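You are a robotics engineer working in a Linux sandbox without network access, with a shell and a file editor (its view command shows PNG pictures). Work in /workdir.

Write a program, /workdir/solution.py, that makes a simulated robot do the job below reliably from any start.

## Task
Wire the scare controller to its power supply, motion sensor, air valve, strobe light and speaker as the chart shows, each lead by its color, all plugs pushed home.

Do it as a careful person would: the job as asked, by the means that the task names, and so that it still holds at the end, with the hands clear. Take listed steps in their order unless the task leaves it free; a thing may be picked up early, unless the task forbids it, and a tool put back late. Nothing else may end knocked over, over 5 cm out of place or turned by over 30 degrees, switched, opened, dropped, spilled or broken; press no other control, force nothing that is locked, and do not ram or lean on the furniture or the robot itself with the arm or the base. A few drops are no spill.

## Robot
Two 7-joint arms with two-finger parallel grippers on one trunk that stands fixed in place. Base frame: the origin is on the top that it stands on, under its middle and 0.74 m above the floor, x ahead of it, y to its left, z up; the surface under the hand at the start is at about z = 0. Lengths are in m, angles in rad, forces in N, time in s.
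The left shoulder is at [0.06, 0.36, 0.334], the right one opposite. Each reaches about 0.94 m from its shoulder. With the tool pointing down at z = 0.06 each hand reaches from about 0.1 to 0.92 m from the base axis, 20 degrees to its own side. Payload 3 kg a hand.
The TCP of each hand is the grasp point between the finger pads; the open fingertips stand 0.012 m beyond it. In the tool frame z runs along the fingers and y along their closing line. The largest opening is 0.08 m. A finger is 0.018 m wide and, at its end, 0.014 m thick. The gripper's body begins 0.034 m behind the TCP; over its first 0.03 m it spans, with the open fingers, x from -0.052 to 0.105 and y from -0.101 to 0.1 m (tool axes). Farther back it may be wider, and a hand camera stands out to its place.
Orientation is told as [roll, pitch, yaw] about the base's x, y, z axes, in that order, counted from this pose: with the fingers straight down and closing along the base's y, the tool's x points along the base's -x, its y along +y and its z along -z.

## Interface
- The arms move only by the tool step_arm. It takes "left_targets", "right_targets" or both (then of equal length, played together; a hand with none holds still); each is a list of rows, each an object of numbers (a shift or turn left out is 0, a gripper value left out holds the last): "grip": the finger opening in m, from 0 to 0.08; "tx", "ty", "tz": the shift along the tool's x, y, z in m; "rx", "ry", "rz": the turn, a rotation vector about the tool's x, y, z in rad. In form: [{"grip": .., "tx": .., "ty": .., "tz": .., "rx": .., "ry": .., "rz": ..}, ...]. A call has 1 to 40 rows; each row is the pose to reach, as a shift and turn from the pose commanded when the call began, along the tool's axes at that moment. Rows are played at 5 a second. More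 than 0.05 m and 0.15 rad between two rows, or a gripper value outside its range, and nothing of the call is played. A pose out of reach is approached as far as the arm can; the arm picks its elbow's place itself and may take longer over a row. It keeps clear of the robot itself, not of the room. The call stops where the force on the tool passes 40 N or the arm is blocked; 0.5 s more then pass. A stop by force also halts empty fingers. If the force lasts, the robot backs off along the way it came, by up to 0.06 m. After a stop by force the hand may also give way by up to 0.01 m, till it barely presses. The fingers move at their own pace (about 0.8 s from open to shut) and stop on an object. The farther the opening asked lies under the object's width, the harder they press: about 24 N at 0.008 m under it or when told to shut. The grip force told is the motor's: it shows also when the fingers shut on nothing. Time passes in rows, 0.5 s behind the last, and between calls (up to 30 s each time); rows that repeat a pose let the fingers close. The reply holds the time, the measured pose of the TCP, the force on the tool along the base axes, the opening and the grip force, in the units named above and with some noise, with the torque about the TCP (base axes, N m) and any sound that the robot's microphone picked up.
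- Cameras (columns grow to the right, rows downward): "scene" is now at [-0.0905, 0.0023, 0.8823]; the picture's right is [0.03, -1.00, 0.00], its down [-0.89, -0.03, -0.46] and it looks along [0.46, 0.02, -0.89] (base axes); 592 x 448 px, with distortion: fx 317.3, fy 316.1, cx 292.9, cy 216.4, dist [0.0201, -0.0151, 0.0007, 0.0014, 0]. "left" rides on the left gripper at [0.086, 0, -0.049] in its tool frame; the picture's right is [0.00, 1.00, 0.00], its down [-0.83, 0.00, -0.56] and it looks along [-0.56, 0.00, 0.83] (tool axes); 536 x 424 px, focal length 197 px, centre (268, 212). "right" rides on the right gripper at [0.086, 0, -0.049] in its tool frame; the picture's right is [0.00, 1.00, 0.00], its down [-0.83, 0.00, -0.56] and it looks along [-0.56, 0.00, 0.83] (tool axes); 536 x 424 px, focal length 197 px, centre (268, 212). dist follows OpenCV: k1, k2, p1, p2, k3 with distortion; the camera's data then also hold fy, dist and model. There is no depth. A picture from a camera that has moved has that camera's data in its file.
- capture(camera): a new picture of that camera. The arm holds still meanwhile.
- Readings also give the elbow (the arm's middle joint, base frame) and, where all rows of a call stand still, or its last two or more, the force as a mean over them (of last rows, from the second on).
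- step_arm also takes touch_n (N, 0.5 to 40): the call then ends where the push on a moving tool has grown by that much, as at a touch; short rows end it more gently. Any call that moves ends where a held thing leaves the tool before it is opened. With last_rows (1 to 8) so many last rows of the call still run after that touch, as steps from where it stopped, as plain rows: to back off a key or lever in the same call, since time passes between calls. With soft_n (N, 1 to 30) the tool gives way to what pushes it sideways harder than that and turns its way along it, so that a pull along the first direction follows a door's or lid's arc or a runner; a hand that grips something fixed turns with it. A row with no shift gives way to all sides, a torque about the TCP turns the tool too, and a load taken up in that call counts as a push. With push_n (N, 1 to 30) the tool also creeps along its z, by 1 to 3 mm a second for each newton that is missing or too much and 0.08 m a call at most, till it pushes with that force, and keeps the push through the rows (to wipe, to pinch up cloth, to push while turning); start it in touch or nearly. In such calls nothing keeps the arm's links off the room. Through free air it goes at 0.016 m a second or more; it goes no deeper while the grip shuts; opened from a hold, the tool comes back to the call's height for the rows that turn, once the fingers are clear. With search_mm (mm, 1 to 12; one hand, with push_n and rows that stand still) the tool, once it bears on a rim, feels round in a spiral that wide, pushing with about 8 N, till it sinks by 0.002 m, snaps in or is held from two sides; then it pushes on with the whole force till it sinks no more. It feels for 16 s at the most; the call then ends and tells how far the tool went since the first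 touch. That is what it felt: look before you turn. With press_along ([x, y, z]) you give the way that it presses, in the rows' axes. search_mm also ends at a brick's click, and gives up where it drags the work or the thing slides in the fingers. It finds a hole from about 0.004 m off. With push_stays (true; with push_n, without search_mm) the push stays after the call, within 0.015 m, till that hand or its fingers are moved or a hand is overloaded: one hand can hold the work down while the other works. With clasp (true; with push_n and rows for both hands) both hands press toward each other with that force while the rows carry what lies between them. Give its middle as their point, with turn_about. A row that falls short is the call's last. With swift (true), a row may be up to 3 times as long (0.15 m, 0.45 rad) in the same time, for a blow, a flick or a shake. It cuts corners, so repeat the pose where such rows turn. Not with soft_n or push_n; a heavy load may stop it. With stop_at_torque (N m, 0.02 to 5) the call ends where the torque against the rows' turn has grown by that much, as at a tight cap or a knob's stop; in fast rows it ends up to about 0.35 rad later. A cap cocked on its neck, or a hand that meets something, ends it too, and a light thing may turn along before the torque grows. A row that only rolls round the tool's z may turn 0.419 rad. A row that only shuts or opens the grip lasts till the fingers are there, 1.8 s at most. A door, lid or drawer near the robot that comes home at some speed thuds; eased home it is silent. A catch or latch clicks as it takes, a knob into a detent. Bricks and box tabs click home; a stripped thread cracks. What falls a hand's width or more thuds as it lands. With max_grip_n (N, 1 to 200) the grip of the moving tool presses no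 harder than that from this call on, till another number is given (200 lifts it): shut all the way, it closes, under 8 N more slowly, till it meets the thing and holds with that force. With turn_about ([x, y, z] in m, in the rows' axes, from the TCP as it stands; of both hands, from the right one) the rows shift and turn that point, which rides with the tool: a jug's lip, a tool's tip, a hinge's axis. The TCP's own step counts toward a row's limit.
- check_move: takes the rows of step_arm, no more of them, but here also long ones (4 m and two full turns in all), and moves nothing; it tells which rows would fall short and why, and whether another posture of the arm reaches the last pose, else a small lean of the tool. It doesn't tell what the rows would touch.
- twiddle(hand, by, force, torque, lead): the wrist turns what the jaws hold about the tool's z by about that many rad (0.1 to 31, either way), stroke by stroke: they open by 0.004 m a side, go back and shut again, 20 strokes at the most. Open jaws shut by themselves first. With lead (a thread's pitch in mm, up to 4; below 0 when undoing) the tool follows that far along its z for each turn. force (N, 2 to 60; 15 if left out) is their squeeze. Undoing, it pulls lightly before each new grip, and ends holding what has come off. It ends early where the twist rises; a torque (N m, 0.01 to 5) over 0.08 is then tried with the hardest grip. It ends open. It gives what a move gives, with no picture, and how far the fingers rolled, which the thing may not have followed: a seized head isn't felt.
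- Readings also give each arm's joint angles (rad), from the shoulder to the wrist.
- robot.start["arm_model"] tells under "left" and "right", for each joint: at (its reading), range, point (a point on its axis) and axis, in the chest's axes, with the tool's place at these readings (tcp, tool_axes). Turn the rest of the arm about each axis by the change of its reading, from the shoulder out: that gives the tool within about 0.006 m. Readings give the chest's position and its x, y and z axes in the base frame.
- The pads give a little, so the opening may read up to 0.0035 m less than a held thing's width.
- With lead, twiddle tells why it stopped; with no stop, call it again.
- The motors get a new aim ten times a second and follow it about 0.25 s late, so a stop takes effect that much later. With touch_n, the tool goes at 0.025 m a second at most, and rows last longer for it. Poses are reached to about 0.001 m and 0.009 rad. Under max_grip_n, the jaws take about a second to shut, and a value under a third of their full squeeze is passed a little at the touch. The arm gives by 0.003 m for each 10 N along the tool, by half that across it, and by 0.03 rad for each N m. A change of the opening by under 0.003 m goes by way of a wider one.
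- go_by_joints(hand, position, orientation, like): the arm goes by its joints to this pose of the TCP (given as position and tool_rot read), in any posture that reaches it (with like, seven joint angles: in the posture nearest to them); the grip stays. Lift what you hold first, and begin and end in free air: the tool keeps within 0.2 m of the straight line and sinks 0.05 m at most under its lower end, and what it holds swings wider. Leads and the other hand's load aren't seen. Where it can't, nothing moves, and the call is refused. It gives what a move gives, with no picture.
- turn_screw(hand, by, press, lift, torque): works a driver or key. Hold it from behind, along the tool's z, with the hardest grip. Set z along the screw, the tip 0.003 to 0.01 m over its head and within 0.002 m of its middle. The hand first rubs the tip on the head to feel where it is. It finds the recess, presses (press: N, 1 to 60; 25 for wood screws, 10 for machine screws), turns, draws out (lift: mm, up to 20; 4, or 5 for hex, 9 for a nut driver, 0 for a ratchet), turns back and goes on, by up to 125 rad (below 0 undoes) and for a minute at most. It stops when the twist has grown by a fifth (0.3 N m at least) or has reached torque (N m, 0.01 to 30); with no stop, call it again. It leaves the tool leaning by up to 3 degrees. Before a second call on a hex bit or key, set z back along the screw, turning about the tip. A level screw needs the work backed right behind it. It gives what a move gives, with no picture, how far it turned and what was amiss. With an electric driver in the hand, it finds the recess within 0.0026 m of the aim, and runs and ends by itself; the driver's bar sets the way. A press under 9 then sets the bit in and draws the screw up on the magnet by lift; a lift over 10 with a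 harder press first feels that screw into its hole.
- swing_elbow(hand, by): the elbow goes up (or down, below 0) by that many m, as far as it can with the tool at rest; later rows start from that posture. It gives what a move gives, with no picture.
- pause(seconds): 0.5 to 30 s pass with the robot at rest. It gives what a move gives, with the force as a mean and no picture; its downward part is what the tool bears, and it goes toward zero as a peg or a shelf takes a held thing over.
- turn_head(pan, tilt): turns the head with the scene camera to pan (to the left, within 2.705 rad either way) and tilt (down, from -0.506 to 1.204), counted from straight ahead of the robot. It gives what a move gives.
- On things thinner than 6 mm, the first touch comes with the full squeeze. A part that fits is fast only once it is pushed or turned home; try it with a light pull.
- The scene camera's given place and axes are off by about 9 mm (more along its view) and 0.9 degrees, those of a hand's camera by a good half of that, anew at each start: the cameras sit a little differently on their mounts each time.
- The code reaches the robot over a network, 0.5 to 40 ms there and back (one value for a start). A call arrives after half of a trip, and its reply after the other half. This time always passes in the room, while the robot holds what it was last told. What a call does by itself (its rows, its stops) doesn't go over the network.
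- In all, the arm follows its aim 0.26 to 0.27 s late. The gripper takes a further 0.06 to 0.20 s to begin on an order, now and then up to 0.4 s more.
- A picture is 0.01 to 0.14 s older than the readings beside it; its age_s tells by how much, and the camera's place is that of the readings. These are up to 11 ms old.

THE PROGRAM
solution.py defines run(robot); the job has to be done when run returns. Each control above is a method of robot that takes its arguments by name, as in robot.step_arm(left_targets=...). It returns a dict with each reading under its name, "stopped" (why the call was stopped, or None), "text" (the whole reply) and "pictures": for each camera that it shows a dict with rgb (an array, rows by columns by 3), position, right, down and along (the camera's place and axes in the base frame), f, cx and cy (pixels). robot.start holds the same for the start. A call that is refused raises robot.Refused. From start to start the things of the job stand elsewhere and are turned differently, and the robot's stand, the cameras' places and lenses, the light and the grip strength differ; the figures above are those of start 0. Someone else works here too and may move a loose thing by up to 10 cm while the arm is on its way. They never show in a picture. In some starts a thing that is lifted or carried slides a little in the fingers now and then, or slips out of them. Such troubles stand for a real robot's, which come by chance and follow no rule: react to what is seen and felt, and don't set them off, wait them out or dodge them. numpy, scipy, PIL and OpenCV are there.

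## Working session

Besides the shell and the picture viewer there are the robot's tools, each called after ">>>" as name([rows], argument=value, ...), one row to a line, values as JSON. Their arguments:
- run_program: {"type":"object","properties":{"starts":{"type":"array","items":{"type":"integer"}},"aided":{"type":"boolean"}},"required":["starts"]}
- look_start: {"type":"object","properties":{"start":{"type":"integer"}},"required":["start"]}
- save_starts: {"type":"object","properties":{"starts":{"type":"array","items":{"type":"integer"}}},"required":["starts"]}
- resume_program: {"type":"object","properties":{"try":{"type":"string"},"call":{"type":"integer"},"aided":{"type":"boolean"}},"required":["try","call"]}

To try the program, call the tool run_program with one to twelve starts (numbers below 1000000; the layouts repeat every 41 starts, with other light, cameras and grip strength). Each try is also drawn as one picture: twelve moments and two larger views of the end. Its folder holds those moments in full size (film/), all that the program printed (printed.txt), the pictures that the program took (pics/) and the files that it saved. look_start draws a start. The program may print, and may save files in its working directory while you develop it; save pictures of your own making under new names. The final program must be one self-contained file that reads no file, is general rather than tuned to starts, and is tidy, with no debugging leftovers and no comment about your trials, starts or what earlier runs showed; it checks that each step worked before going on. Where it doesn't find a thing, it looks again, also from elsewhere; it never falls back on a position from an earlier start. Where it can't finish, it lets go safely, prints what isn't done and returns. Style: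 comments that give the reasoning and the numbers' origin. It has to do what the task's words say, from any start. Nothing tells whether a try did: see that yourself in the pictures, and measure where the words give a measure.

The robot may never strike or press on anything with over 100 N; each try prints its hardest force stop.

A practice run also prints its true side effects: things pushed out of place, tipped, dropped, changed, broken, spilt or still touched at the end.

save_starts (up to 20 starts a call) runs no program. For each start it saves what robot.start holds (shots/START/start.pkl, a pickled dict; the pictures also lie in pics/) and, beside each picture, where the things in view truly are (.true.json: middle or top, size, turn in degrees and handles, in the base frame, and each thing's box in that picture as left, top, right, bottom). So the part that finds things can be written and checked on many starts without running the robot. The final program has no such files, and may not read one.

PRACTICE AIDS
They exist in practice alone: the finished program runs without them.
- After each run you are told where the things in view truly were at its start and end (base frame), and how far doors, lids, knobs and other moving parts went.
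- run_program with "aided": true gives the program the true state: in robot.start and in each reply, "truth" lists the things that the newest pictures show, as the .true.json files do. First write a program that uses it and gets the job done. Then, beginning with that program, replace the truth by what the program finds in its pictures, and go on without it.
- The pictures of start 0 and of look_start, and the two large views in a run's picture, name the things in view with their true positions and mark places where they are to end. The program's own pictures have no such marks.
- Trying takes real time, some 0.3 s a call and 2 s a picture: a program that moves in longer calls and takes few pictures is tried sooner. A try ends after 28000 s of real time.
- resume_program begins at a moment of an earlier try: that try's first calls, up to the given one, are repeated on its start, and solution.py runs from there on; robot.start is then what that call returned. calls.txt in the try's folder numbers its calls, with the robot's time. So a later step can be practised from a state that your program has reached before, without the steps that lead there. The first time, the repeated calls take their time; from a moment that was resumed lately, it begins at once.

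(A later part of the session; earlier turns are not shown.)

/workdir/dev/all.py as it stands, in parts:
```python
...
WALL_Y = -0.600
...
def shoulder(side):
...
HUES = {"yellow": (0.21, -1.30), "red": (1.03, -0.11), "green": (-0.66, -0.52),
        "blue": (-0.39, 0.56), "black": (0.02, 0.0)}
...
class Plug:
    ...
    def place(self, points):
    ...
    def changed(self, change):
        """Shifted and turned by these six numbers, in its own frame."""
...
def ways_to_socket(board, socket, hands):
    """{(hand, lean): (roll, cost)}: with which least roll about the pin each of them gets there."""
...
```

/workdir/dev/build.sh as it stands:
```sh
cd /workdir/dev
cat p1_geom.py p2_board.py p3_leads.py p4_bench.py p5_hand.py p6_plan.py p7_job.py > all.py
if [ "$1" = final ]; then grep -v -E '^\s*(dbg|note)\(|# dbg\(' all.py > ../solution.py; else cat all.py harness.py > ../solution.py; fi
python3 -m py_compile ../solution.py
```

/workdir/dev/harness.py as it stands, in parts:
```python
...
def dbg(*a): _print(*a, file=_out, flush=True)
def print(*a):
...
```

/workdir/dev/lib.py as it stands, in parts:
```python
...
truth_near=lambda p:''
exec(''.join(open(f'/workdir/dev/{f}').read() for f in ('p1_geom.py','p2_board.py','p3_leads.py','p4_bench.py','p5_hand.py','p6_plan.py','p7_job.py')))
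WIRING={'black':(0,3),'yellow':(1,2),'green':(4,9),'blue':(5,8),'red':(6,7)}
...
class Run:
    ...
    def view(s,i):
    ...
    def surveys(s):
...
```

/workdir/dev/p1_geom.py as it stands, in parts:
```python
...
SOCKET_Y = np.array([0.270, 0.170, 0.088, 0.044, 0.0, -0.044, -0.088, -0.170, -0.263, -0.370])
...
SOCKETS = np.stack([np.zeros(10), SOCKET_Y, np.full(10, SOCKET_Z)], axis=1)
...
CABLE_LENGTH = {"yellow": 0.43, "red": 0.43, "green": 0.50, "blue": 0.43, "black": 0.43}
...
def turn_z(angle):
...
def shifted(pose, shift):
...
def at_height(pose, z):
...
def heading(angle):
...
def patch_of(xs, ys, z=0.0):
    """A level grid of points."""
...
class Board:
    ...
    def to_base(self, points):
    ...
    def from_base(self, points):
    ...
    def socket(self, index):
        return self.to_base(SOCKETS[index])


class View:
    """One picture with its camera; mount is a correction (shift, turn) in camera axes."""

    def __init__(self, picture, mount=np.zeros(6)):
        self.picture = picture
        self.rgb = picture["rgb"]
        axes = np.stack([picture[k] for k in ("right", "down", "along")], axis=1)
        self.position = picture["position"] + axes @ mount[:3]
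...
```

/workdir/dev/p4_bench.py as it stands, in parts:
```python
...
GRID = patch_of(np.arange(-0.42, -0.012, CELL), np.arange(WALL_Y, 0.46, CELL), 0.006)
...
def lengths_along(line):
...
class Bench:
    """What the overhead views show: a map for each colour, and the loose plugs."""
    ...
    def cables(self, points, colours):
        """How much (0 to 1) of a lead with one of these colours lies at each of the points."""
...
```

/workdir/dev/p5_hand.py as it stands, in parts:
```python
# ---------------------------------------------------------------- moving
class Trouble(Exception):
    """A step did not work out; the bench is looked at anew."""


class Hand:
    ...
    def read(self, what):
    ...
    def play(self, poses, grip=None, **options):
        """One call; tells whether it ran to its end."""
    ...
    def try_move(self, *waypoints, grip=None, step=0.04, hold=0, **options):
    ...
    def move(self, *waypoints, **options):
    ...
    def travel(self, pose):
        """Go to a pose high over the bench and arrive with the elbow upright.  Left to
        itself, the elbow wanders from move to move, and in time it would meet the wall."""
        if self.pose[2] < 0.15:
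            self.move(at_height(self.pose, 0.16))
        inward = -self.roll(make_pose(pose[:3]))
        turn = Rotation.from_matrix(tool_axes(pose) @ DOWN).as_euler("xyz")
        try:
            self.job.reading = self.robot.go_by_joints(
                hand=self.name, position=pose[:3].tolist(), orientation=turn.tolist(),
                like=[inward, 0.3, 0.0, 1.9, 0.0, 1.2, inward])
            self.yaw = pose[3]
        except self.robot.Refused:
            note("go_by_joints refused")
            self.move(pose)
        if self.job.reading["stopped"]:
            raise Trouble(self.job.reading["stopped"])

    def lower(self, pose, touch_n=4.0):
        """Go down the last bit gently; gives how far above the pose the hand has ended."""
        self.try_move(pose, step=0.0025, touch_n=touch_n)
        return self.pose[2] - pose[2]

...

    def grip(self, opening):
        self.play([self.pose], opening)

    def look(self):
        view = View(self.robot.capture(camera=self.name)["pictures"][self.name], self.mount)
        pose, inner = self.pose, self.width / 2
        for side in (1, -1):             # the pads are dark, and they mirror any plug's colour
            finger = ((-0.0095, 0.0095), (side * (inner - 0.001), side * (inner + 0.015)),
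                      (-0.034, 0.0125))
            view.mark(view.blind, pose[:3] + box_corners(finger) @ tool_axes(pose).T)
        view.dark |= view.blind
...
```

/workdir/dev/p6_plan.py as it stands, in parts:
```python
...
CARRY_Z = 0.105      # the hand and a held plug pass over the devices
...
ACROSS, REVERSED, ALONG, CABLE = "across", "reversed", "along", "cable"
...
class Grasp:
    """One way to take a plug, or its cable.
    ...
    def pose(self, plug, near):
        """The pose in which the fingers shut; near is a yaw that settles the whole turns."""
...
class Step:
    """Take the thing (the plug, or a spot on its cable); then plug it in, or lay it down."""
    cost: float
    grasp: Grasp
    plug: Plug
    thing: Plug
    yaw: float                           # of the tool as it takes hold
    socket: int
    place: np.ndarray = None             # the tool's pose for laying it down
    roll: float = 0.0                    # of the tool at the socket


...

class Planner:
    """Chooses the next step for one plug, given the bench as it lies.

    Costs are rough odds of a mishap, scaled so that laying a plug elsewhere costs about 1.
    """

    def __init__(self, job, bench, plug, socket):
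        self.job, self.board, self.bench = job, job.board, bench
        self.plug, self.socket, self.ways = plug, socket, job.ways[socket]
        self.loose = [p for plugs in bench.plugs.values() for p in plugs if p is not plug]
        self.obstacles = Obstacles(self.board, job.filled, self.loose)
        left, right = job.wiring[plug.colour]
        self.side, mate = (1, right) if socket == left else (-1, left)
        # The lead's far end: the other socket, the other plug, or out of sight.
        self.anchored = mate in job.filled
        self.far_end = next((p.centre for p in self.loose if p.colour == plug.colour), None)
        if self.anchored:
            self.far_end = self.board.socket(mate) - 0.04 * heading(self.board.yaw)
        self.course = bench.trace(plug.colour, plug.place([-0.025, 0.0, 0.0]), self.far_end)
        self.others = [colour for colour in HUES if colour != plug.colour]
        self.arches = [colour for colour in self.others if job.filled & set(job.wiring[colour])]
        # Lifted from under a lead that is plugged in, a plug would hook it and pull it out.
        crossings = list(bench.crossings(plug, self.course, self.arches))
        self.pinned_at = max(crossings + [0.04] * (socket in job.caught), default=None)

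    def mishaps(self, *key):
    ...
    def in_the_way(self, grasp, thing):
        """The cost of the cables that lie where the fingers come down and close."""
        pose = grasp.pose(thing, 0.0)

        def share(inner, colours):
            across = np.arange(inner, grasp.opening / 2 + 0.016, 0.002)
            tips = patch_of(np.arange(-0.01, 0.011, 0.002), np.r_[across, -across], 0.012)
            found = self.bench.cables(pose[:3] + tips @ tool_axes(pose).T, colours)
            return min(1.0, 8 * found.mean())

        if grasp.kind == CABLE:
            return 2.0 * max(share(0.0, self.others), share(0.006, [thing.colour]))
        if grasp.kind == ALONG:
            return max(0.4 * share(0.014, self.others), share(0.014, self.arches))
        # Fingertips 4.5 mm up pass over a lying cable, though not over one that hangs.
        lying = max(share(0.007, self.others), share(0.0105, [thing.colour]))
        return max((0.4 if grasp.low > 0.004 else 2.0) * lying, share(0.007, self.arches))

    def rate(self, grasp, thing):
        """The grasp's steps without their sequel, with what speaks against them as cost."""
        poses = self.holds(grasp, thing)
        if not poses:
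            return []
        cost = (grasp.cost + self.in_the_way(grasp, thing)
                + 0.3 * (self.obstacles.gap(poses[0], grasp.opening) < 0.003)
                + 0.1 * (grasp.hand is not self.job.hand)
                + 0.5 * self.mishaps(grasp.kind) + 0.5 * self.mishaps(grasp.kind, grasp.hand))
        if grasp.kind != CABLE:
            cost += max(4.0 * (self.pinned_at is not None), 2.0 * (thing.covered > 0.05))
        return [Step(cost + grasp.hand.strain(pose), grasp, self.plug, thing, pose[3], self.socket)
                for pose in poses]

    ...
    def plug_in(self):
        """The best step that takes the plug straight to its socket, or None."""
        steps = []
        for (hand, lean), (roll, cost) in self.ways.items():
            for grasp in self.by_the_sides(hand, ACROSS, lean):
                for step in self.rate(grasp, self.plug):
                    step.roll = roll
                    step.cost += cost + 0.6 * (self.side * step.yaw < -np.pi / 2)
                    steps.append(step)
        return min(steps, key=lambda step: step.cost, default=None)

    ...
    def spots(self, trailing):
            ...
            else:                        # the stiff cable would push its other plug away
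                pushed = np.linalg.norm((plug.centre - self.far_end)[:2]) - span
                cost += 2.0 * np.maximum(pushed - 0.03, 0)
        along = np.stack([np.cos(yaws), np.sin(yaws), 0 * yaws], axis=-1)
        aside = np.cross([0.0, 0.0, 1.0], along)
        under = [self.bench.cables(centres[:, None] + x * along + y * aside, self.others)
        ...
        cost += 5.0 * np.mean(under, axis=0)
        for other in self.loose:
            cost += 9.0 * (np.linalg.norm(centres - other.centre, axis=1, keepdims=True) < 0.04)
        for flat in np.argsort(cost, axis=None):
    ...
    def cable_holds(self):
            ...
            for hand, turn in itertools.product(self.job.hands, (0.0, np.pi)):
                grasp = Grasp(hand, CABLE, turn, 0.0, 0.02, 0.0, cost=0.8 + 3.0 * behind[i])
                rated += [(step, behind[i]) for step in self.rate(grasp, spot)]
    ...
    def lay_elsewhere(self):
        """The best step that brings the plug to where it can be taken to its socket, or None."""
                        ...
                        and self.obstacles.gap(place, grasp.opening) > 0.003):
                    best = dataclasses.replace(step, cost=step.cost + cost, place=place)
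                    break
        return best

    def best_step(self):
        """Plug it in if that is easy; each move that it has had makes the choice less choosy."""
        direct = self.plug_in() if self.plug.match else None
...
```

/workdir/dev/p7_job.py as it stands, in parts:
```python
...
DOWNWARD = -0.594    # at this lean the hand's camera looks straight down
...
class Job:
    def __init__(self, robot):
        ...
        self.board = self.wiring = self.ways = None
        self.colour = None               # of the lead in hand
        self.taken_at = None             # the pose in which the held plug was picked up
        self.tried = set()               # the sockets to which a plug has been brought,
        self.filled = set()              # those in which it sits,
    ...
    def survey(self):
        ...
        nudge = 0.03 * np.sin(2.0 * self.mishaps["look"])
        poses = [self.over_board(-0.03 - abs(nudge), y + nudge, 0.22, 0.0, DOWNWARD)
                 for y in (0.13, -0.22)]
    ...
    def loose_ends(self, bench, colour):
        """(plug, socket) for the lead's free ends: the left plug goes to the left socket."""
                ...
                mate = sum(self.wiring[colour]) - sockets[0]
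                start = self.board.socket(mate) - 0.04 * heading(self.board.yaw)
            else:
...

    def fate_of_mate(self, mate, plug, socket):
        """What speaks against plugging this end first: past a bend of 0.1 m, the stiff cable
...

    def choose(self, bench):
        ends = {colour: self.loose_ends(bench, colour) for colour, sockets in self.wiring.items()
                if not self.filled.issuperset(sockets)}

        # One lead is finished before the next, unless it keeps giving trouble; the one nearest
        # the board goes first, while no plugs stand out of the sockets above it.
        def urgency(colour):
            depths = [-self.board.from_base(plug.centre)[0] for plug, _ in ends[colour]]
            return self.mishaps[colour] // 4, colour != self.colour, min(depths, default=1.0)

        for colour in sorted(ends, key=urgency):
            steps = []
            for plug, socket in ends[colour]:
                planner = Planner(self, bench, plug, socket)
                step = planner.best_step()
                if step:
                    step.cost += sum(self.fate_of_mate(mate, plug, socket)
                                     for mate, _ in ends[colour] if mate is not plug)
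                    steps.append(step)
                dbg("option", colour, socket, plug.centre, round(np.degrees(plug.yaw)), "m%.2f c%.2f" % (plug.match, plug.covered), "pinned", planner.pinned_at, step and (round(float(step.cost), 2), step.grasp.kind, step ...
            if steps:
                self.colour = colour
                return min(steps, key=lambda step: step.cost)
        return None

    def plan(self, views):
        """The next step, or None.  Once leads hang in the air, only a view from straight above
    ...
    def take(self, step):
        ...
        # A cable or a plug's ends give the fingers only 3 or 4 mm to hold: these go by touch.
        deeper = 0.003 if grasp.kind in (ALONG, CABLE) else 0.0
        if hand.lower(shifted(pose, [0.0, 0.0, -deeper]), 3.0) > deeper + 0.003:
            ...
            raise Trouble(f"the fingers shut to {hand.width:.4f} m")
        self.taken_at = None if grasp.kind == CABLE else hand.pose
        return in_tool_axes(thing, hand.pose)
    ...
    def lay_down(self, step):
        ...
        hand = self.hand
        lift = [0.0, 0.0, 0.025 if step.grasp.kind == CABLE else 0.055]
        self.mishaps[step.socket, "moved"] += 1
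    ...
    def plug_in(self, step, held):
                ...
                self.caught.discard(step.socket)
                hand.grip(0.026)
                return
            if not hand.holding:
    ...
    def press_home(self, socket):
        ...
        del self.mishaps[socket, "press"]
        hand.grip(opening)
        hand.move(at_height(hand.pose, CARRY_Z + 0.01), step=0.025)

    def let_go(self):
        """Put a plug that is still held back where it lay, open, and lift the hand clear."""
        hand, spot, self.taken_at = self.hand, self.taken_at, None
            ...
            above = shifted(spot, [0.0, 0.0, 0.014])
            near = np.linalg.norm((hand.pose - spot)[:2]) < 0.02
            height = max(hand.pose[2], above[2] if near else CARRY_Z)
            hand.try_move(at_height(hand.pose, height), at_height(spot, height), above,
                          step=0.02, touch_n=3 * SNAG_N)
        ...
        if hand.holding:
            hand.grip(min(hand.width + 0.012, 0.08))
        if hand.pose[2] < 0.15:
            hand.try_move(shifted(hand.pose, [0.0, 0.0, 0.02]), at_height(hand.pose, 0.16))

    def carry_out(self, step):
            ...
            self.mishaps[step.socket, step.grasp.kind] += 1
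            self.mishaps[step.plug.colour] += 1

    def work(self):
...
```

View /workdir/tmp/a.png

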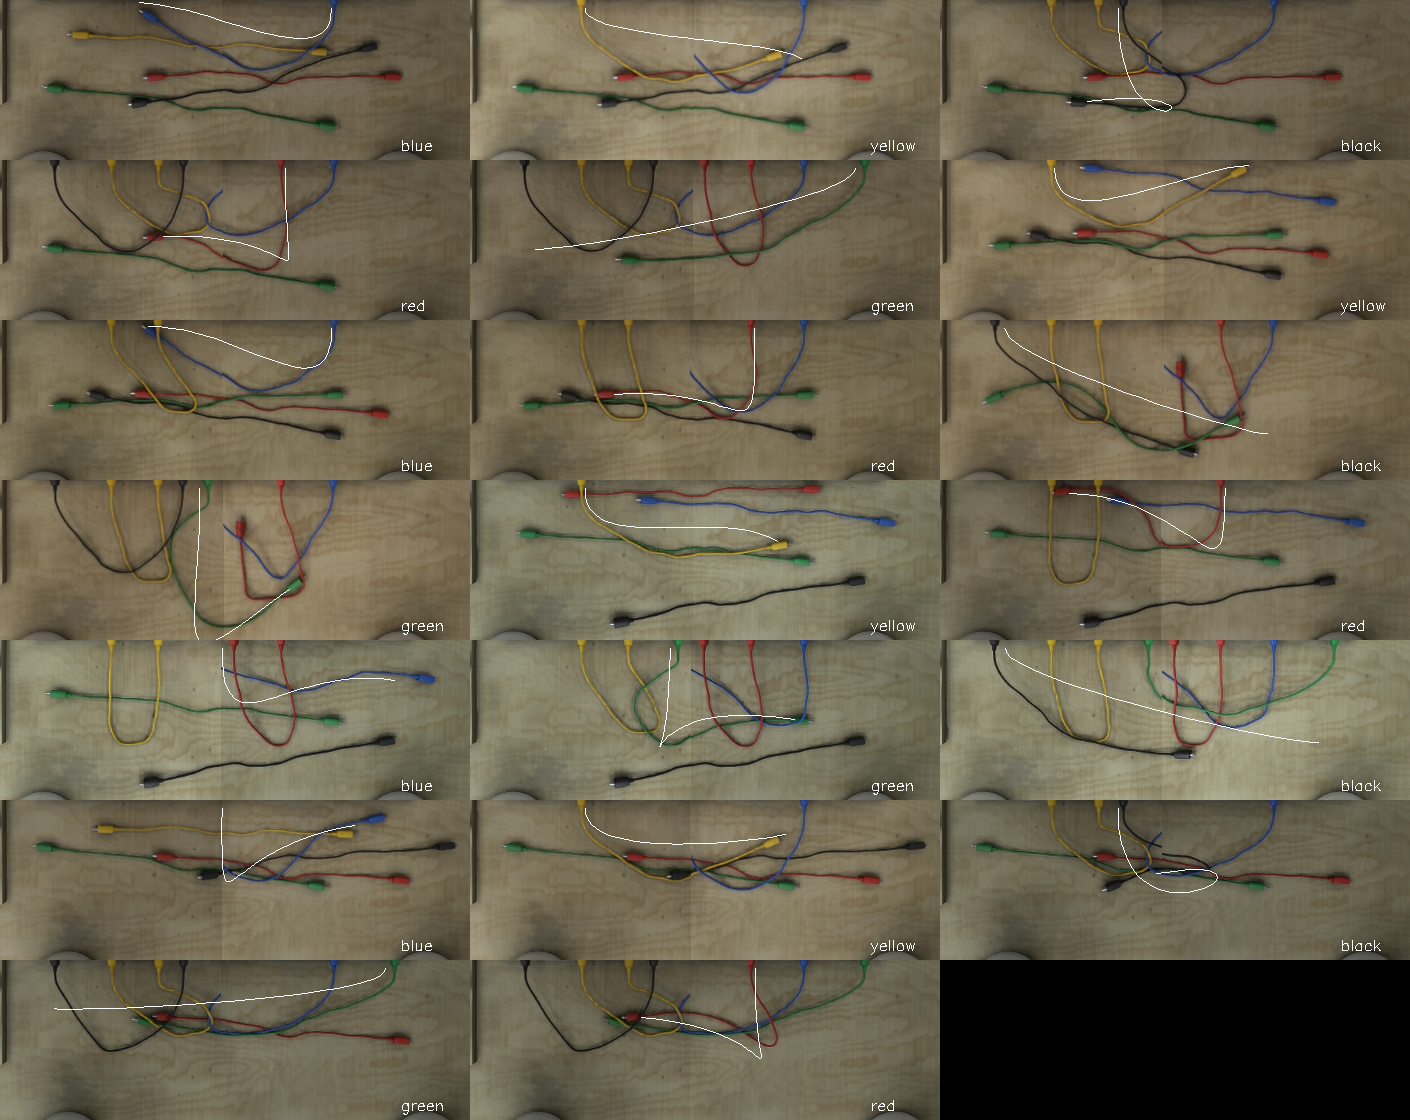

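```bash
cd /workdir/dev; mkdir -p old5; cp p*.py harness.py old5/; python3 - <<'E'
def sub(f,*pairs):
    s=open(f).read()
    for a,b in pairs:
        assert s.count(a)==1,(f,a,s.count(a))
        s=s.replace(a,b)
    open(f,'w').write(s)

sub('p1_geom.py',
('''        return self.to_base(SOCKETS[index])
''','''        return self.to_base(SOCKETS[index])

    def entry(self, index):
        """Where the cable leaves a plug that sits in this socket."""
        return self.to_base(SOCKETS[index] - [0.04, 0.0, 0.0])

    def depth(self, points):
        """How far the points lie in front of the devices."""
        return -self.from_base(points)[..., 0]
'''))

sub('p5_hand.py',
('''class Trouble(Exception):''','''HIGH_Z = 0.22        # a move by joints may sink 0.05 m and tilt; the devices are 0.112 m high


class Trouble(Exception):'''),
('''        if self.pose[2] < 0.15:
            self.move(at_height(self.pose, 0.16))
        inward''','''        if self.pose[2] < HIGH_Z - 0.01:
            self.move(at_height(self.pose, HIGH_Z))
        inward'''),
('''        self.try_move(pose, step=0.0025, touch_n=touch_n)
''','''        creep = [shifted(pose, [0.0, 0.0, 0.001 * mm]) for mm in range(4, -1, -1)]
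        self.try_move(*creep, step=0.0025, touch_n=touch_n)
'''),
('''    def grip(self, opening):
        self.play([self.pose], opening)
''','''    def grip(self, opening):
        self.play([self.pose], opening)

    def withdraw(self, opening):
        """Leave a plug in its socket.  A press leaves the arm's aim some 7 mm ahead of the
        hand, and the next move makes up for that: so this one must lead away from the device."""
        self.grip(opening)
        back = shifted(self.pose, -0.009 * heading(self.job.board.yaw))
        self.move(shifted(back, [0.0, 0.0, 0.003]), at_height(back, CARRY_Z + 0.01), step=0.025)
'''))

sub('p6_plan.py',
('''    roll: float = 0.0                    # of the tool at the socket
''','''    laid: Plug = None                    # and how the plug will lie then
    roll: float = 0.0                    # of the tool at the socket
'''),
('''class Planner:
''','''class Outlook:
    """Looks ahead for the order in which the fewest plugs get buried.

    A lead that is plugged in arches out over the bench.  A loose plug that it comes to lie on
    is hard to get at, the more so if both ends are in and it can no longer be drawn away.
    Costs are rough odds of a mishap, scaled so that laying a plug elsewhere costs about 1.
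    """

    def __init__(self, job, bench, ends):
        self.job, self.board, self.bench, self.ends = job, job.board, bench, ends
        self.now = frozenset(job.filled)
        self.leads = {colour: frozenset(sockets) for colour, sockets in job.wiring.items()}
        for name in ("plug", "course", "burial", "risk", "to_go"):
            setattr(self, name, functools.lru_cache(None)(getattr(self, name)))

    def plug(self, socket, filled):
        """Where this end will be when these sockets of its lead are filled."""
        if socket in filled:
            return Plug(None, self.board.to_base(SOCKETS[socket] - [0.015, 0, 0]), self.board.axes)
        plug = self.ends[socket]
        for mate in filled - self.now:   # the cable draws it along, or pushes it if bent tight
            span = np.linalg.norm(plug.centre - self.board.entry(mate))
            shift = np.clip(span, 0.22, CABLE_LENGTH[plug.colour] - 0.04) - span
            plug = plug.changed([shift, 0.0, 0.0, 0.0, 0.0, 0.0])
        return plug

    def course(self, colour, filled):
        """Points on the lead then, and how far they may be off."""
        sockets = self.job.wiring[colour]
        if filled <= self.now or not self.now.union(self.ends).issuperset(sockets):
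            return self.board.to_base(GRID[self.bench.maps[colour] > 0.5]), 0.03
        # A cubic curve that leaves both plugs straight and is as long as the cable.
        t = np.linspace(0.0, 1.0, 25)[:, None]
        weights = np.hstack([(1 - t) ** 3, 3 * t * (1 - t) ** 2, 3 * t * t * (1 - t), t ** 3])
        for handle in np.arange(0.08, 0.4, 0.02):
            first, last = (self.plug(socket, filled).place(
                [[-0.015, 0, 0], [-0.015 - max(handle, 0.2 * (socket in filled)), 0, 0]])
                for socket in sockets)
            course = weights @ np.vstack([first, last[::-1]])
            if lengths_along(course)[-1] > CABLE_LENGTH[colour]:
                break
        return course, 0.05

    def cover(self, points, colour, filled):
        """The odds that the lead will pass over a plug at each of the points."""
        course, spread = self.course(colour, filled)
        gaps = np.linalg.norm((points[..., None, :] - course)[..., :2], axis=-1)
        return np.exp(-(gaps.min(axis=-1, initial=1.0) / spread) ** 2)

    def burial(self, socket, own_filled, colour, filled):
        neck = self.plug(socket, own_filled).place([-0.012, 0.0, 0.0])
        if len(filled) == 2:             # a loop hampers the other leads wherever it lies
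            return 0.1 + 3.0 * self.cover(neck, colour, filled)
        return 1.2 * self.cover(neck, colour, filled) if filled else 0.0

    def risk(self, socket, filled):
        """The cost of taking this end when these sockets are filled."""
        own = self.ends[socket].colour
        own_filled = filled & self.leads[own]
        x, y, _ = self.board.from_base(self.plug(socket, own_filled).centre)
        # Close to the board, plugs that stand out above it keep the hand off; so does the stand.
        shut_in = x > -0.075 and any(abs(SOCKET_Y[other] - y) < 0.13 for other in filled)
        return 3.0 * shut_in + 1.0 * (y > 0.34) + sum(
            self.burial(socket, own_filled, colour, filled & sockets)
            for colour, sockets in self.leads.items() if colour != own)

    def to_go(self, filled, spared=None):
        """The least cost of all that then remains; spared is an end that runs no risk."""
        return min((self.risk(socket, filled) * (socket != spared)
                    + self.to_go(filled | {socket}, spared)
                    for socket in self.ends if socket not in filled), default=0.0)


class Planner:
'''),
('''    """Chooses the next step for one plug, given the bench as it lies.

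    Costs are rough odds of a mishap, scaled so that laying a plug elsewhere costs about 1.
    """

    def __init__(self, job, bench, plug, socket):
        self.job, self.board, self.bench = job, job.board, bench
''','''    """Finds the best ways to deal with one plug, given the bench as it lies."""

    def __init__(self, job, outlook, socket):
        plug, bench = outlook.ends[socket], outlook.bench
        self.job, self.board, self.bench, self.outlook = job, job.board, bench, outlook
'''),
('''self.far_end = self.board.socket(mate) - 0.04 * heading(self.board.yaw)''','''self.far_end = self.board.entry(mate)'''),
('''        self.arches = [colour for colour in self.others if job.filled & set(job.wiring[colour])]
        # Lifted from under a lead that is plugged in, a plug would hook it and pull it out.
        crossings = list(bench.crossings(plug, self.course, self.arches))
        self.pinned_at = max(crossings + [0.04] * (socket in job.caught), default=None)
''','''        self.fixed = [colour for colour in self.others if job.filled & outlook.leads[colour]]
        # The leads that can't give way: those with both ends in, or with one end in nearby.
        self.arches = [colour for colour in self.fixed if job.filled >= outlook.leads[colour] or any(
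            np.linalg.norm(self.board.entry(end) - plug.centre) < 0.14
            for end in job.filled & outlook.leads[colour])]
        # Lifted from under one of them, a plug would hook it and pull it out.
        crossings = list(bench.crossings(plug, self.course, self.arches))
        self.pinned_at = max(crossings + [0.04] * (socket in job.caught), default=None)
        self.crossed = len(bench.crossings(plug, self.course, self.others)) > 0
'''),
('''            return min(1.0, 8 * found.mean())
''','''            return min(0.7, 8 * found.mean()) + 2 * found.mean()
'''),
('''        if grasp.kind != CABLE:
            cost += max(4.0 * (self.pinned_at is not None), 2.0 * (thing.covered > 0.05))
''','''        if grasp.kind == CABLE:
            cost += sum(np.linalg.norm(spot - thing.centre) < 0.02 for spot in self.job.awkward)
        else:
            cost += max(4.0 * (self.pinned_at is not None), 2.0 * (thing.covered > 0.05),
                        0.6 * self.crossed)
'''),
('''        steps = []
        for (hand, lean), (roll, cost) in self.ways.items():
''','''        steps = []
        for (hand, lean), (roll, cost) in self.ways.items() if self.plug.match else ():
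'''),
('''        for other in self.loose:
''','''        for colour in self.others:       # the loops that are still to come
            if not self.job.filled >= self.outlook.leads[colour]:
                cost += 0.4 * self.outlook.cover(centres, colour, self.outlook.leads[colour])[:, None]
        for other in self.loose:
'''),
('''grasp = Grasp(hand, CABLE, turn, 0.0, 0.02, 0.0, cost=0.8 + 3.0 * behind[i])''','''grasp = Grasp(hand, CABLE, turn, 0.0, 0.015, 0.0, cost=0.8 + 3.0 * behind[i])'''),
('''[:12]
''','''[:40]

    def sweep(self, start, end):
        """The cost of leads that hang from their sockets in the way of fingers going low."""
        points = np.linspace(start, end, 12)[:, None, None] + patch_of(*[np.arange(-5, 6) * 0.004] * 2)
        hanging = self.bench.cables(points, self.fixed) * (self.board.depth(points) < 0.14)
        return 1.5 * min(1.0, 30 * hanging.mean())
'''),
('''                    best = dataclasses.replace(step, cost=step.cost + cost, place=place)
                    break
        return best
''','''                    cost += step.cost
                    if grasp.kind == CABLE:
                        cost += self.sweep(step.thing.centre, middle)
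                    if not best or cost < best.cost:
                        laid = Plug(self.plug.colour, centre, turn_z(yaw))
                        best = dataclasses.replace(step, cost=cost, place=place, laid=laid)
        return best
'''))
s=open('p6_plan.py').read(); s=s[:s.index('\n    def best_step')]; open('p6_plan.py','w').write(s)

s=open('p7_job.py').read()
a=s.index('    def fate_of_mate'); b=s.index('    def plan(')
s=s[:a]+'''    def choose(self, bench):
        """The step that costs least, counting what it leaves to be done; None if there is none."""
        ends = {socket: plug for colour in HUES for plug, socket in self.loose_ends(bench, colour)}
        outlook = Outlook(self, bench, ends)
        planner = functools.lru_cache(None)(lambda socket: Planner(self, outlook, socket))
        options = []                     # (the least that it can cost, a toll, the socket)
        for socket in ends:
            toll = 0.8 + 0.3 * self.mishaps[socket, "moved"]     # for a move, which is a detour
            options += [(outlook.to_go(outlook.now | {socket}), 0.0, socket),
                        (outlook.to_go(outlook.now, socket) + toll, toll, socket)]
        best = None
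        for sequel, toll, socket in sorted(options):
            if best and best.cost <= sequel:
                break
            step = planner(socket).lay_elsewhere() if toll else planner(socket).plug_in()
            if step:
                if toll:
                    after = Outlook(self, bench, {**ends, socket: step.laid})
                    sequel = toll + after.to_go(after.now)
                step.cost += sequel
                best = step if not best or step.cost < best.cost else best
            dbg("option", ends[socket].colour, socket, ends[socket].centre, round(np.degrees(ends[socket].yaw)), "m%.2f c%.2f" % (ends[socket].match, ends[socket].covered), "pin", planner(socket).pinned_at, "move" if toll else "in", "%.2f" % sequel, step and ("%.2f" % step.cost, step.grasp.kind, step.grasp.hand.name, step.laid and step.laid.centre[:2]))
        return best

'''+s[b:]
open('p7_job.py','w').write(s)
sub('p7_job.py',
('''        self.colour = None               # of the lead in hand
        self.taken_at = None             # the pose in which the held plug was picked up
''','''        self.taken_at = None             # the pose in which the held lead was picked up
        self.awkward = []                # the spots where taking a cable went wrong
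'''),
('''start = self.board.socket(mate) - 0.04 * heading(self.board.yaw)''','''start = self.board.entry(mate)'''),
('''y + nudge, 0.22, 0.0, DOWNWARD)''','''y + nudge, HIGH_Z, 0.0, DOWNWARD)'''),
('''        deeper = 0.003 if''','''        deeper = 0.002 if'''),
('''self.taken_at = None if grasp.kind == CABLE else hand.pose''','''self.taken_at = hand.pose'''),
('''0.025 if step.grasp.kind == CABLE''','''0.018 if step.grasp.kind == CABLE'''),
('''                hand.grip(0.026)
''','''                hand.withdraw(0.026)
'''),
('''        hand.grip(opening)
        hand.move(at_height(hand.pose, CARRY_Z + 0.01), step=0.025)
''','''        hand.withdraw(opening)
'''),
('''"""Put a plug that is still held back where it lay, open, and lift the hand clear."""''','''"""Put a lead that is still held back where it lay, open, and lift the hand clear."""'''),
('''            near = np.linalg.norm((hand.pose - spot)[:2]) < 0.02
            height = max(hand.pose[2], above[2] if near else CARRY_Z)
''','''            at_socket = hand.width > 0.006 and self.board.depth(hand.pose[:3]) < 0.07
            height = CARRY_Z if at_socket and hand.pose[2] > 0.04 else max(hand.pose[2], above[2])
'''),
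('''hand.grip(min(hand.width + 0.012, 0.08))''','''hand.grip(min(hand.width + 0.008, 0.08))'''),
('''        if hand.pose[2] < 0.15:
            hand.try_move(shifted(hand.pose, [0.0, 0.0, 0.02]), at_height(hand.pose, 0.16))
''','''        if hand.pose[2] < HIGH_Z - 0.01:
            hand.try_move(shifted(hand.pose, [0.0, 0.0, 0.02]), at_height(hand.pose, HIGH_Z))
'''),
('''            self.mishaps[step.plug.colour] += 1
''','''            self.awkward.append(step.thing.centre)
'''))
E
cat t25.py
```

```text
from lib import *
import time, lib
lib.dbg=lambda *a: print('   ',*a) if a[0]=='option' else None
bad=0;n=0
for r in sys.argv[1:]:
    R=Run(f'012_start{r}'); S=R.surveys(); job=R.job
    for h in job.hands: h.elbow_room=job.board.from_base(shoulder(h.side))[1] > WALL_Y + 0.25
    job.ways={s:ways_to_socket(job.board,s,job.hands) for s in range(10)}
    print(r,{s:{(h.name[0],l):(round(float(a),2),round(float(c),2)) for (h,l),(a,c) in w.items() if l==LEAN or s==9} for s,w in job.ways.items()})
    for i,j in list(zip(S[::2],S[1::2])):
        G={**R.gaps(i),**R.gaps(j)}; job.filled=set(G)
        V=[R.view(i),R.view(j)]
        for k in range(10):
            n+=1
            if shows_seated(V,job.board,k,COL[k])!=(k in G): print('SEAT wrong',r,i,k,G.get(k)); bad+=1
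        t=time.time(); b=Bench(V,job.board); t1=time.time()
        T={tuple(t['centre']):t for t in R.plugs(i)+R.plugs(j) if t['centre'][2]<0.03}
        P=[p for c in b.plugs.values() for p in c]
        for p in P:
            if not any(t['name'].startswith(p.colour) and np.linalg.norm(p.centre-t['centre'])<0.008 for t in T.values()): print('FALSE',r,i,p.colour,p.centre,round(p.match,2))
        for t in T.values():
            if not any(t['name'].startswith(p.colour) and np.linalg.norm(p.centre-t['centre'])<0.008 for p in P): print('MISSED',r,i,t['name'],t['centre'])
        if len(G)<10:
            st=job.choose(b); print(r,i,'t %.1f'%(time.time()-t1), st and (st.plug.colour,st.socket,st.grasp.kind,st.grasp.hand.name,st.place is None))
print(bad,n)
```

```bash
cd /workdir/dev; python3 - <<'E'
s=open('p7_job.py').read()
a='''            at_socket = hand.width > 0.006 and self.board.depth(hand.pose[:3]) < 0.07
            height = CARRY_Z if at_socket and hand.pose[2] > 0.04 else max(hand.pose[2], above[2])
'''
b='''            at_socket = (hand.pose[2] > 0.04 and self.board.depth(hand.pose[:3]) < 0.07
                         and np.linalg.norm((hand.pose - spot)[:2]) > 0.02)
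            height = CARRY_Z if at_socket else max(hand.pose[2], above[2])
'''
assert a in s
open('p7_job.py','w').write(s.replace(a,b))
E
cat > t29.py <<'E'
from lib import *
import time, lib
lib.dbg=lambda *a: print('   ',*a) if a[0]=='option' else None
for r in sys.argv[2:]:
    R=Run(r); S=R.surveys(); job=R.job
    for h in job.hands: h.elbow_room=job.board.from_base(shoulder(h.side))[1] > WALL_Y + 0.25
    job.ways={s:ways_to_socket(job.board,s,job.hands) for s in range(10)}
    for n in eval(sys.argv[1]):
        i,j=S[2*n:2*n+2]
        G={**R.gaps(i),**R.gaps(j)}; job.filled=set(G)
        V=[R.view(i),R.view(j)]
        t=time.time(); b=Bench(V,job.board); t1=time.time()
        st=job.choose(b); print(r,n,sorted(G),'t %.1f %.1f'%(t1-t,time.time()-t1), st and (st.plug.colour,st.socket,st.grasp.kind,st.grasp.hand.name,st.place is None))
        ends={s:p for c in HUES for p,s in job.loose_ends(b,c)}; o=Outlook(job,b,ends); f=o.now; seq=[]
        while len(f)<len(o.now|set(ends)):
            s=min((s for s in ends if s not in f),key=lambda s:o.risk(s,f)+o.to_go(f|{s})); seq.append((s,round(float(o.risk(s,f)),1))); f=f|{s}
        print('   order',seq)
E
python3 t29.py "[0]" 016_start0 016_start3 016_start5 016_start20 012_start16 012_start24
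```

```text
    option yellow 2 [ 0.3353 -0.1927  0.007 ] -94 m0.76 c0.00 pin None move 3.75 ('4.83', 'across', 'left', array([ 0.141 , -0.1598]))
    option blue 5 [0.42   0.1278 0.007 ] 75 m0.82 c0.00 pin None move 3.03 ('4.09', 'along', 'right', array([0.1861, 0.0652]))
    option black 3 [ 0.343  -0.2934  0.0069] -75 m0.84 c0.00 pin None move 3.94 ('4.61', 'across', 'left', array([ 0.321 , -0.2648]))
    option black 0 [0.2355 0.1644 0.007 ] 98 m0.72 c0.01 pin None move 3.81 ('4.62', 'across', 'right', array([0.1561, 0.1252]))
    option red 6 [0.2845 0.1325 0.007 ] 93 m0.84 c0.00 pin None in 3.20 ('3.53', 'across', 'right', None)
    option blue 5 [0.42   0.1278 0.007 ] 75 m0.82 c0.00 pin None in 3.20 None
    option yellow 1 [0.3684 0.2796 0.0069] 87 m0.80 c0.00 pin None move 4.00 ('4.74', 'along', 'right', array([0.3212, 0.2002]))
    option red 6 [0.2845 0.1325 0.007 ] 93 m0.84 c0.00 pin None move 3.98 ('4.57', 'across', 'right', array([0.1861, 0.0952]))
    option green 9 [ 0.1876 -0.2085  0.007 ] -99 m0.89 c0.00 pin None move 3.87 ('4.60', 'across', 'left', array([ 0.156 , -0.2048]))
    option blue 8 [ 0.4024 -0.3431  0.007 ] -86 m0.81 c0.00 pin None move 2.85 ('3.99', 'along', 'left', array([ 0.246 , -0.2498]))
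016_start0 0 [] t 1.6 4.3 ('red', 6, 'across', 'right', True)
   order [(6, 0.0), (5, 0.0), (4, 0.0), (3, 0.7), (1, 0.0), (0, 0.1), (2, 1.4), (7, 0.2), (8, 0.3), (9, 0.6)]
    option green 9 [ 0.289  -0.2245  0.007 ] -89 m0.87 c0.00 pin None move 3.39 ('4.18', 'across', 'left', array([ 0.3059, -0.2801]))
    option blue 8 [ 0.3552 -0.3282  0.007 ] -98 m0.83 c0.00 pin None move 4.22 ('5.02', 'along', 'left', array([ 0.3059, -0.3551]))
    option blue 5 [0.4208 0.1404 0.007 ] 86 m0.83 c0.00 pin None move 4.08 ('5.24', 'along', 'right', array([0.2009, 0.0799]))
    option yellow 2 [ 0.4302 -0.1868  0.007 ] -85 m0.77 c0.00 pin None move 4.78 ('6.11', 'along', 'left', array([ 0.1559, -0.1451]))
    option black 3 [ 0.2111 -0.2213  0.0069] -99 m0.81 c0.00 pin None move 4.69 ('5.29', 'along', 'left', array([ 0.2009, -0.1901]))
    option green 4 [0.2683 0.3167 0.007 ] 94 m0.87 c0.00 pin None move 4.51 ('5.40', 'across', 'right', array([0.1859, 0.2299]))
    option black 0 [0.288  0.2452 0.0071] 75 m0.70 c0.00 pin None move 4.56 ('5.30', 'across', 'right', array([0.3359, 0.3199]))
    option red 6 [0.2925 0.1542 0.007 ] 94 m0.83 c0.00 pin None in 4.09 ('4.74', 'across', 'right', None)
    option blue 5 [0.4208 0.1404 0.007 ] 86 m0.83 c0.00 pin None in 4.09 None
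    option red 6 [0.2925 0.1542 0.007 ] 94 m0.83 c0.00 pin None move 4.60 ('5.40', 'along', 'right', array([0.1559, 0.1249]))
016_start3 0 [] t 1.4 4.1 ('green', 9, 'across', 'left', False)
   order [(6, 0.0), (5, 0.0), (4, 0.0), (1, 0.0), (3, 0.7), (0, 0.1), (2, 0.2), (7, 0.2), (8, 0.3), (9, 2.6)]
    option yellow 2 [ 0.4315 -0.0884  0.007 ] -90 m0.83 c0.00 pin None move 3.40 ('5.30', 'along', 'right', array([0.2306, 0.02  ]))
016_start5 0 [] t 1.8 0.5 ('yellow', 2, 'along', 'right', False)
   order [(5, 0.0), (6, 0.0), (3, 0.0), (4, 0.0), (1, 0.0), (0, 0.1), (2, 3.9), (7, 0.3), (9, 0.9), (8, 1.2)]
    option green 9 [ 0.2677 -0.1378  0.007 ] -98 m0.88 c0.00 pin None move 4.29 ('5.16', 'across', 'left', array([ 0.2163, -0.1697]))
    option blue 5 [0.4007 0.1642 0.007 ] 92 m0.82 c0.00 pin None move 4.90 ('5.64', 'along', 'right', array([0.2314, 0.1153]))
    option yellow 2 [ 0.3712 -0.1937  0.007 ] -91 m0.80 c0.00 pin None move 5.52 ('6.51', 'along', 'left', array([ 0.2163, -0.1997]))
    option blue 8 [ 0.3903 -0.3112  0.0069] -89 m0.84 c0.00 pin None move 3.94 ('4.97', 'along', 'left', array([ 0.2163, -0.1997]))
    option black 0 [0.2903 0.0757 0.007 ] 103 m0.71 c0.00 pin None move 4.95 ('5.68', 'across', 'right', array([0.2464, 0.1003]))
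    option blue 8 [ 0.3903 -0.3112  0.0069] -89 m0.84 c0.00 pin None in 4.67 None
    option red 7 [ 0.279 -0.305  0.007] -96 m0.87 c0.00 pin None move 4.70 ('5.62', 'across', 'left', array([ 0.1713, -0.2147]))
    option yellow 1 [0.3802 0.28   0.007 ] 91 m0.80 c0.00 pin None move 5.47 ('6.30', 'along', 'right', array([0.2765, 0.3703]))
016_start20 0 [] t 1.7 3.4 ('blue', 8, 'along', 'left', False)
   order [(8, 0.0), (9, 0.7), (5, 0.1), (4, 0.1), (6, 0.5), (1, 0.2), (3, 0.2), (0, 0.8), (2, 1.3), (7, 0.8)]
    option green 9 [ 0.3336 -0.2749  0.007 ] -81 m0.88 c0.00 pin None move 2.47 ('3.98', 'across', 'left', array([ 0.1863, -0.08  ]))
    option blue 8 [ 0.3762 -0.4063  0.0069] -90 m0.86 c0.00 pin None move 5.56 ('7.41', 'along', 'left', array([ 0.336 , -0.3501]))
    option yellow 2 [ 0.4218 -0.2903  0.007 ] -79 m0.82 c0.00 pin None move 4.44 ('6.05', 'along', 'left', array([ 0.1562, -0.1399]))
    option red 7 [ 0.2545 -0.376   0.007 ] -88 m0.89 c0.00 pin None move 4.87 ('6.21', 'along', 'left', array([ 0.1862, -0.215 ]))
012_start16 0 [] t 1.6 3.0 ('green', 9, 'across', 'left', False)
   order [(5, 0.0), (6, 0.0), (1, 0.0), (3, 0.0), (0, 0.1), (4, 0.2), (2, 0.5), (8, 0.2), (9, 2.1), (7, 1.8)]
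    option green 9 [ 0.2448 -0.1914  0.007 ] -99 m0.87 c0.00 pin None move 3.67 ('4.51', 'along', 'left', array([ 0.2156, -0.1754]))
    option blue 5 [0.424  0.1453 0.007 ] 86 m0.80 c0.00 pin None move 3.77 ('4.83', 'along', 'right', array([0.2457, 0.0496]))
    option yellow 2 [ 0.3627 -0.1526  0.007 ] -98 m0.76 c0.00 pin None move 3.36 ('4.47', 'along', 'left', array([ 0.1406, -0.1454]))
    option red 7 [ 0.2488 -0.3052  0.0069] -98 m0.86 c0.00 pin None move 3.42 ('4.02', 'along', 'left', array([ 0.2756, -0.3554]))
    option blue 8 [ 0.4238 -0.3302  0.007 ] -89 m0.83 c0.00 pin None in 2.93 None
    option green 4 [0.3322 0.3461 0.0068] 82 m0.86 c0.00 pin None move 3.71 ('4.21', 'across', 'right', array([0.3058, 0.3796]))
    option blue 8 [ 0.4238 -0.3302  0.007 ] -89 m0.83 c0.00 pin None move 3.73 ('4.58', 'along', 'left', array([ 0.3056, -0.3554]))
    option black 3 [ 0.1664 -0.2251  0.0069] -99 m0.81 c0.00 pin None move 3.65 ('4.40', 'across', 'left', array([ 0.1256, -0.2054]))
    option black 0 [0.2284 0.2444 0.007 ] 84 m0.79 c0.00 pin None move 3.76 ('4.27', 'along', 'right', array([0.2908, 0.2896]))
    option yellow 1 [0.4266 0.3163 0.007 ] 81 m0.83 c0.00 pin None move 3.73 ('4.98', 'along', 'right', array([0.2758, 0.3346]))
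    option red 6 [0.3377 0.1601 0.007 ] 70 m0.82 c0.00 pin None move 3.52 ('4.31', 'along', 'right', array([0.1407, 0.1546]))
    option red 6 [0.3377 0.1601 0.007 ] 70 m0.82 c0.00 pin None in 3.82 ('4.17', 'across', 'right', None)
    option blue 5 [0.424  0.1453 0.007 ] 86 m0.80 c0.00 pin None in 3.94 None
012_start24 0 [] t 2.2 5.3 ('red', 7, 'along', 'left', False)
   order [(8, 0.0), (9, 0.1), (5, 0.0), (4, 0.1), (6, 0.2), (3, 0.3), (1, 0.2), (0, 0.2), (2, 0.8), (7, 1.0)]
```

```bash
cd /workdir/dev; python3 - <<'E'
s=open('p6_plan.py').read()
a=s[s.index("        x, y, _ = self.board.from_base(self.plug(socket, own_filled).centre)"):s.index("            self.burial(socket, own_filled, colour, filled & sockets)")]
b='''        plug = self.plug(socket, own_filled)
        x, y, _ = self.board.from_base(plug.centre)
        # Next to the board or the stand it needs a move first, and plugs that stand out of
        # the sockets above it would keep the hand off altogether.
        cramped = -x < 0.06 + 0.045 * abs(np.sin(plug.yaw - self.board.yaw)) or y > 0.34
        shut_in = -x < 0.075 and any(abs(SOCKET_Y[other] - y) < 0.13 for other in filled)
        return 1.4 * cramped + 2.5 * shut_in + sum(
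'''
open('p6_plan.py','w').write(s.replace(a,b))
E
python3 t29.py "[0,1,4]" 016_start0 016_start20 | grep -v option; bash build.sh
```

```text
016_start0 0 [] t 1.6 2.3 ('blue', 8, 'along', 'left', False)
   order [(6, 0.0), (5, 1.4), (4, 0.0), (3, 0.7), (1, 1.4), (0, 0.1), (2, 1.4), (7, 0.2), (8, 1.7), (9, 0.6)]
016_start0 1 [] t 1.9 4.5 ('yellow', 1, 'along', 'right', False)
   order [(6, 0.0), (5, 1.4), (4, 0.0), (3, 0.3), (1, 1.4), (0, 0.1), (2, 0.3), (7, 0.2), (8, 0.7), (9, 0.6)]
016_start0 4 [5, 8] t 1.6 1.2 ('black', 3, 'across', 'left', True)
   order [(6, 0.1), (4, 0.1), (3, 0.5), (1, 1.5), (0, 0.2), (2, 1.0), (7, 0.3), (9, 0.4)]
016_start20 0 [] t 1.6 1.7 ('blue', 8, 'along', 'left', False)
   order [(8, 1.4), (9, 0.7), (5, 1.5), (4, 0.1), (6, 0.5), (1, 1.6), (3, 0.2), (0, 0.8), (2, 2.7), (7, 0.8)]
016_start20 1 [] t 1.7 1.7 ('blue', 8, 'along', 'left', False)
   order [(8, 1.4), (4, 0.0), (9, 0.6), (5, 0.1), (6, 0.5), (1, 1.6), (3, 0.2), (0, 1.0), (2, 2.7), (7, 0.7)]
016_start20 4 [5, 8] t 1.8 3.2 ('green', 4, 'across', 'right', True)
   order [(4, 0.1), (9, 2.4), (6, 0.4), (1, 1.6), (3, 0.2), (0, 0.9), (2, 1.9), (7, 0.7)]
```

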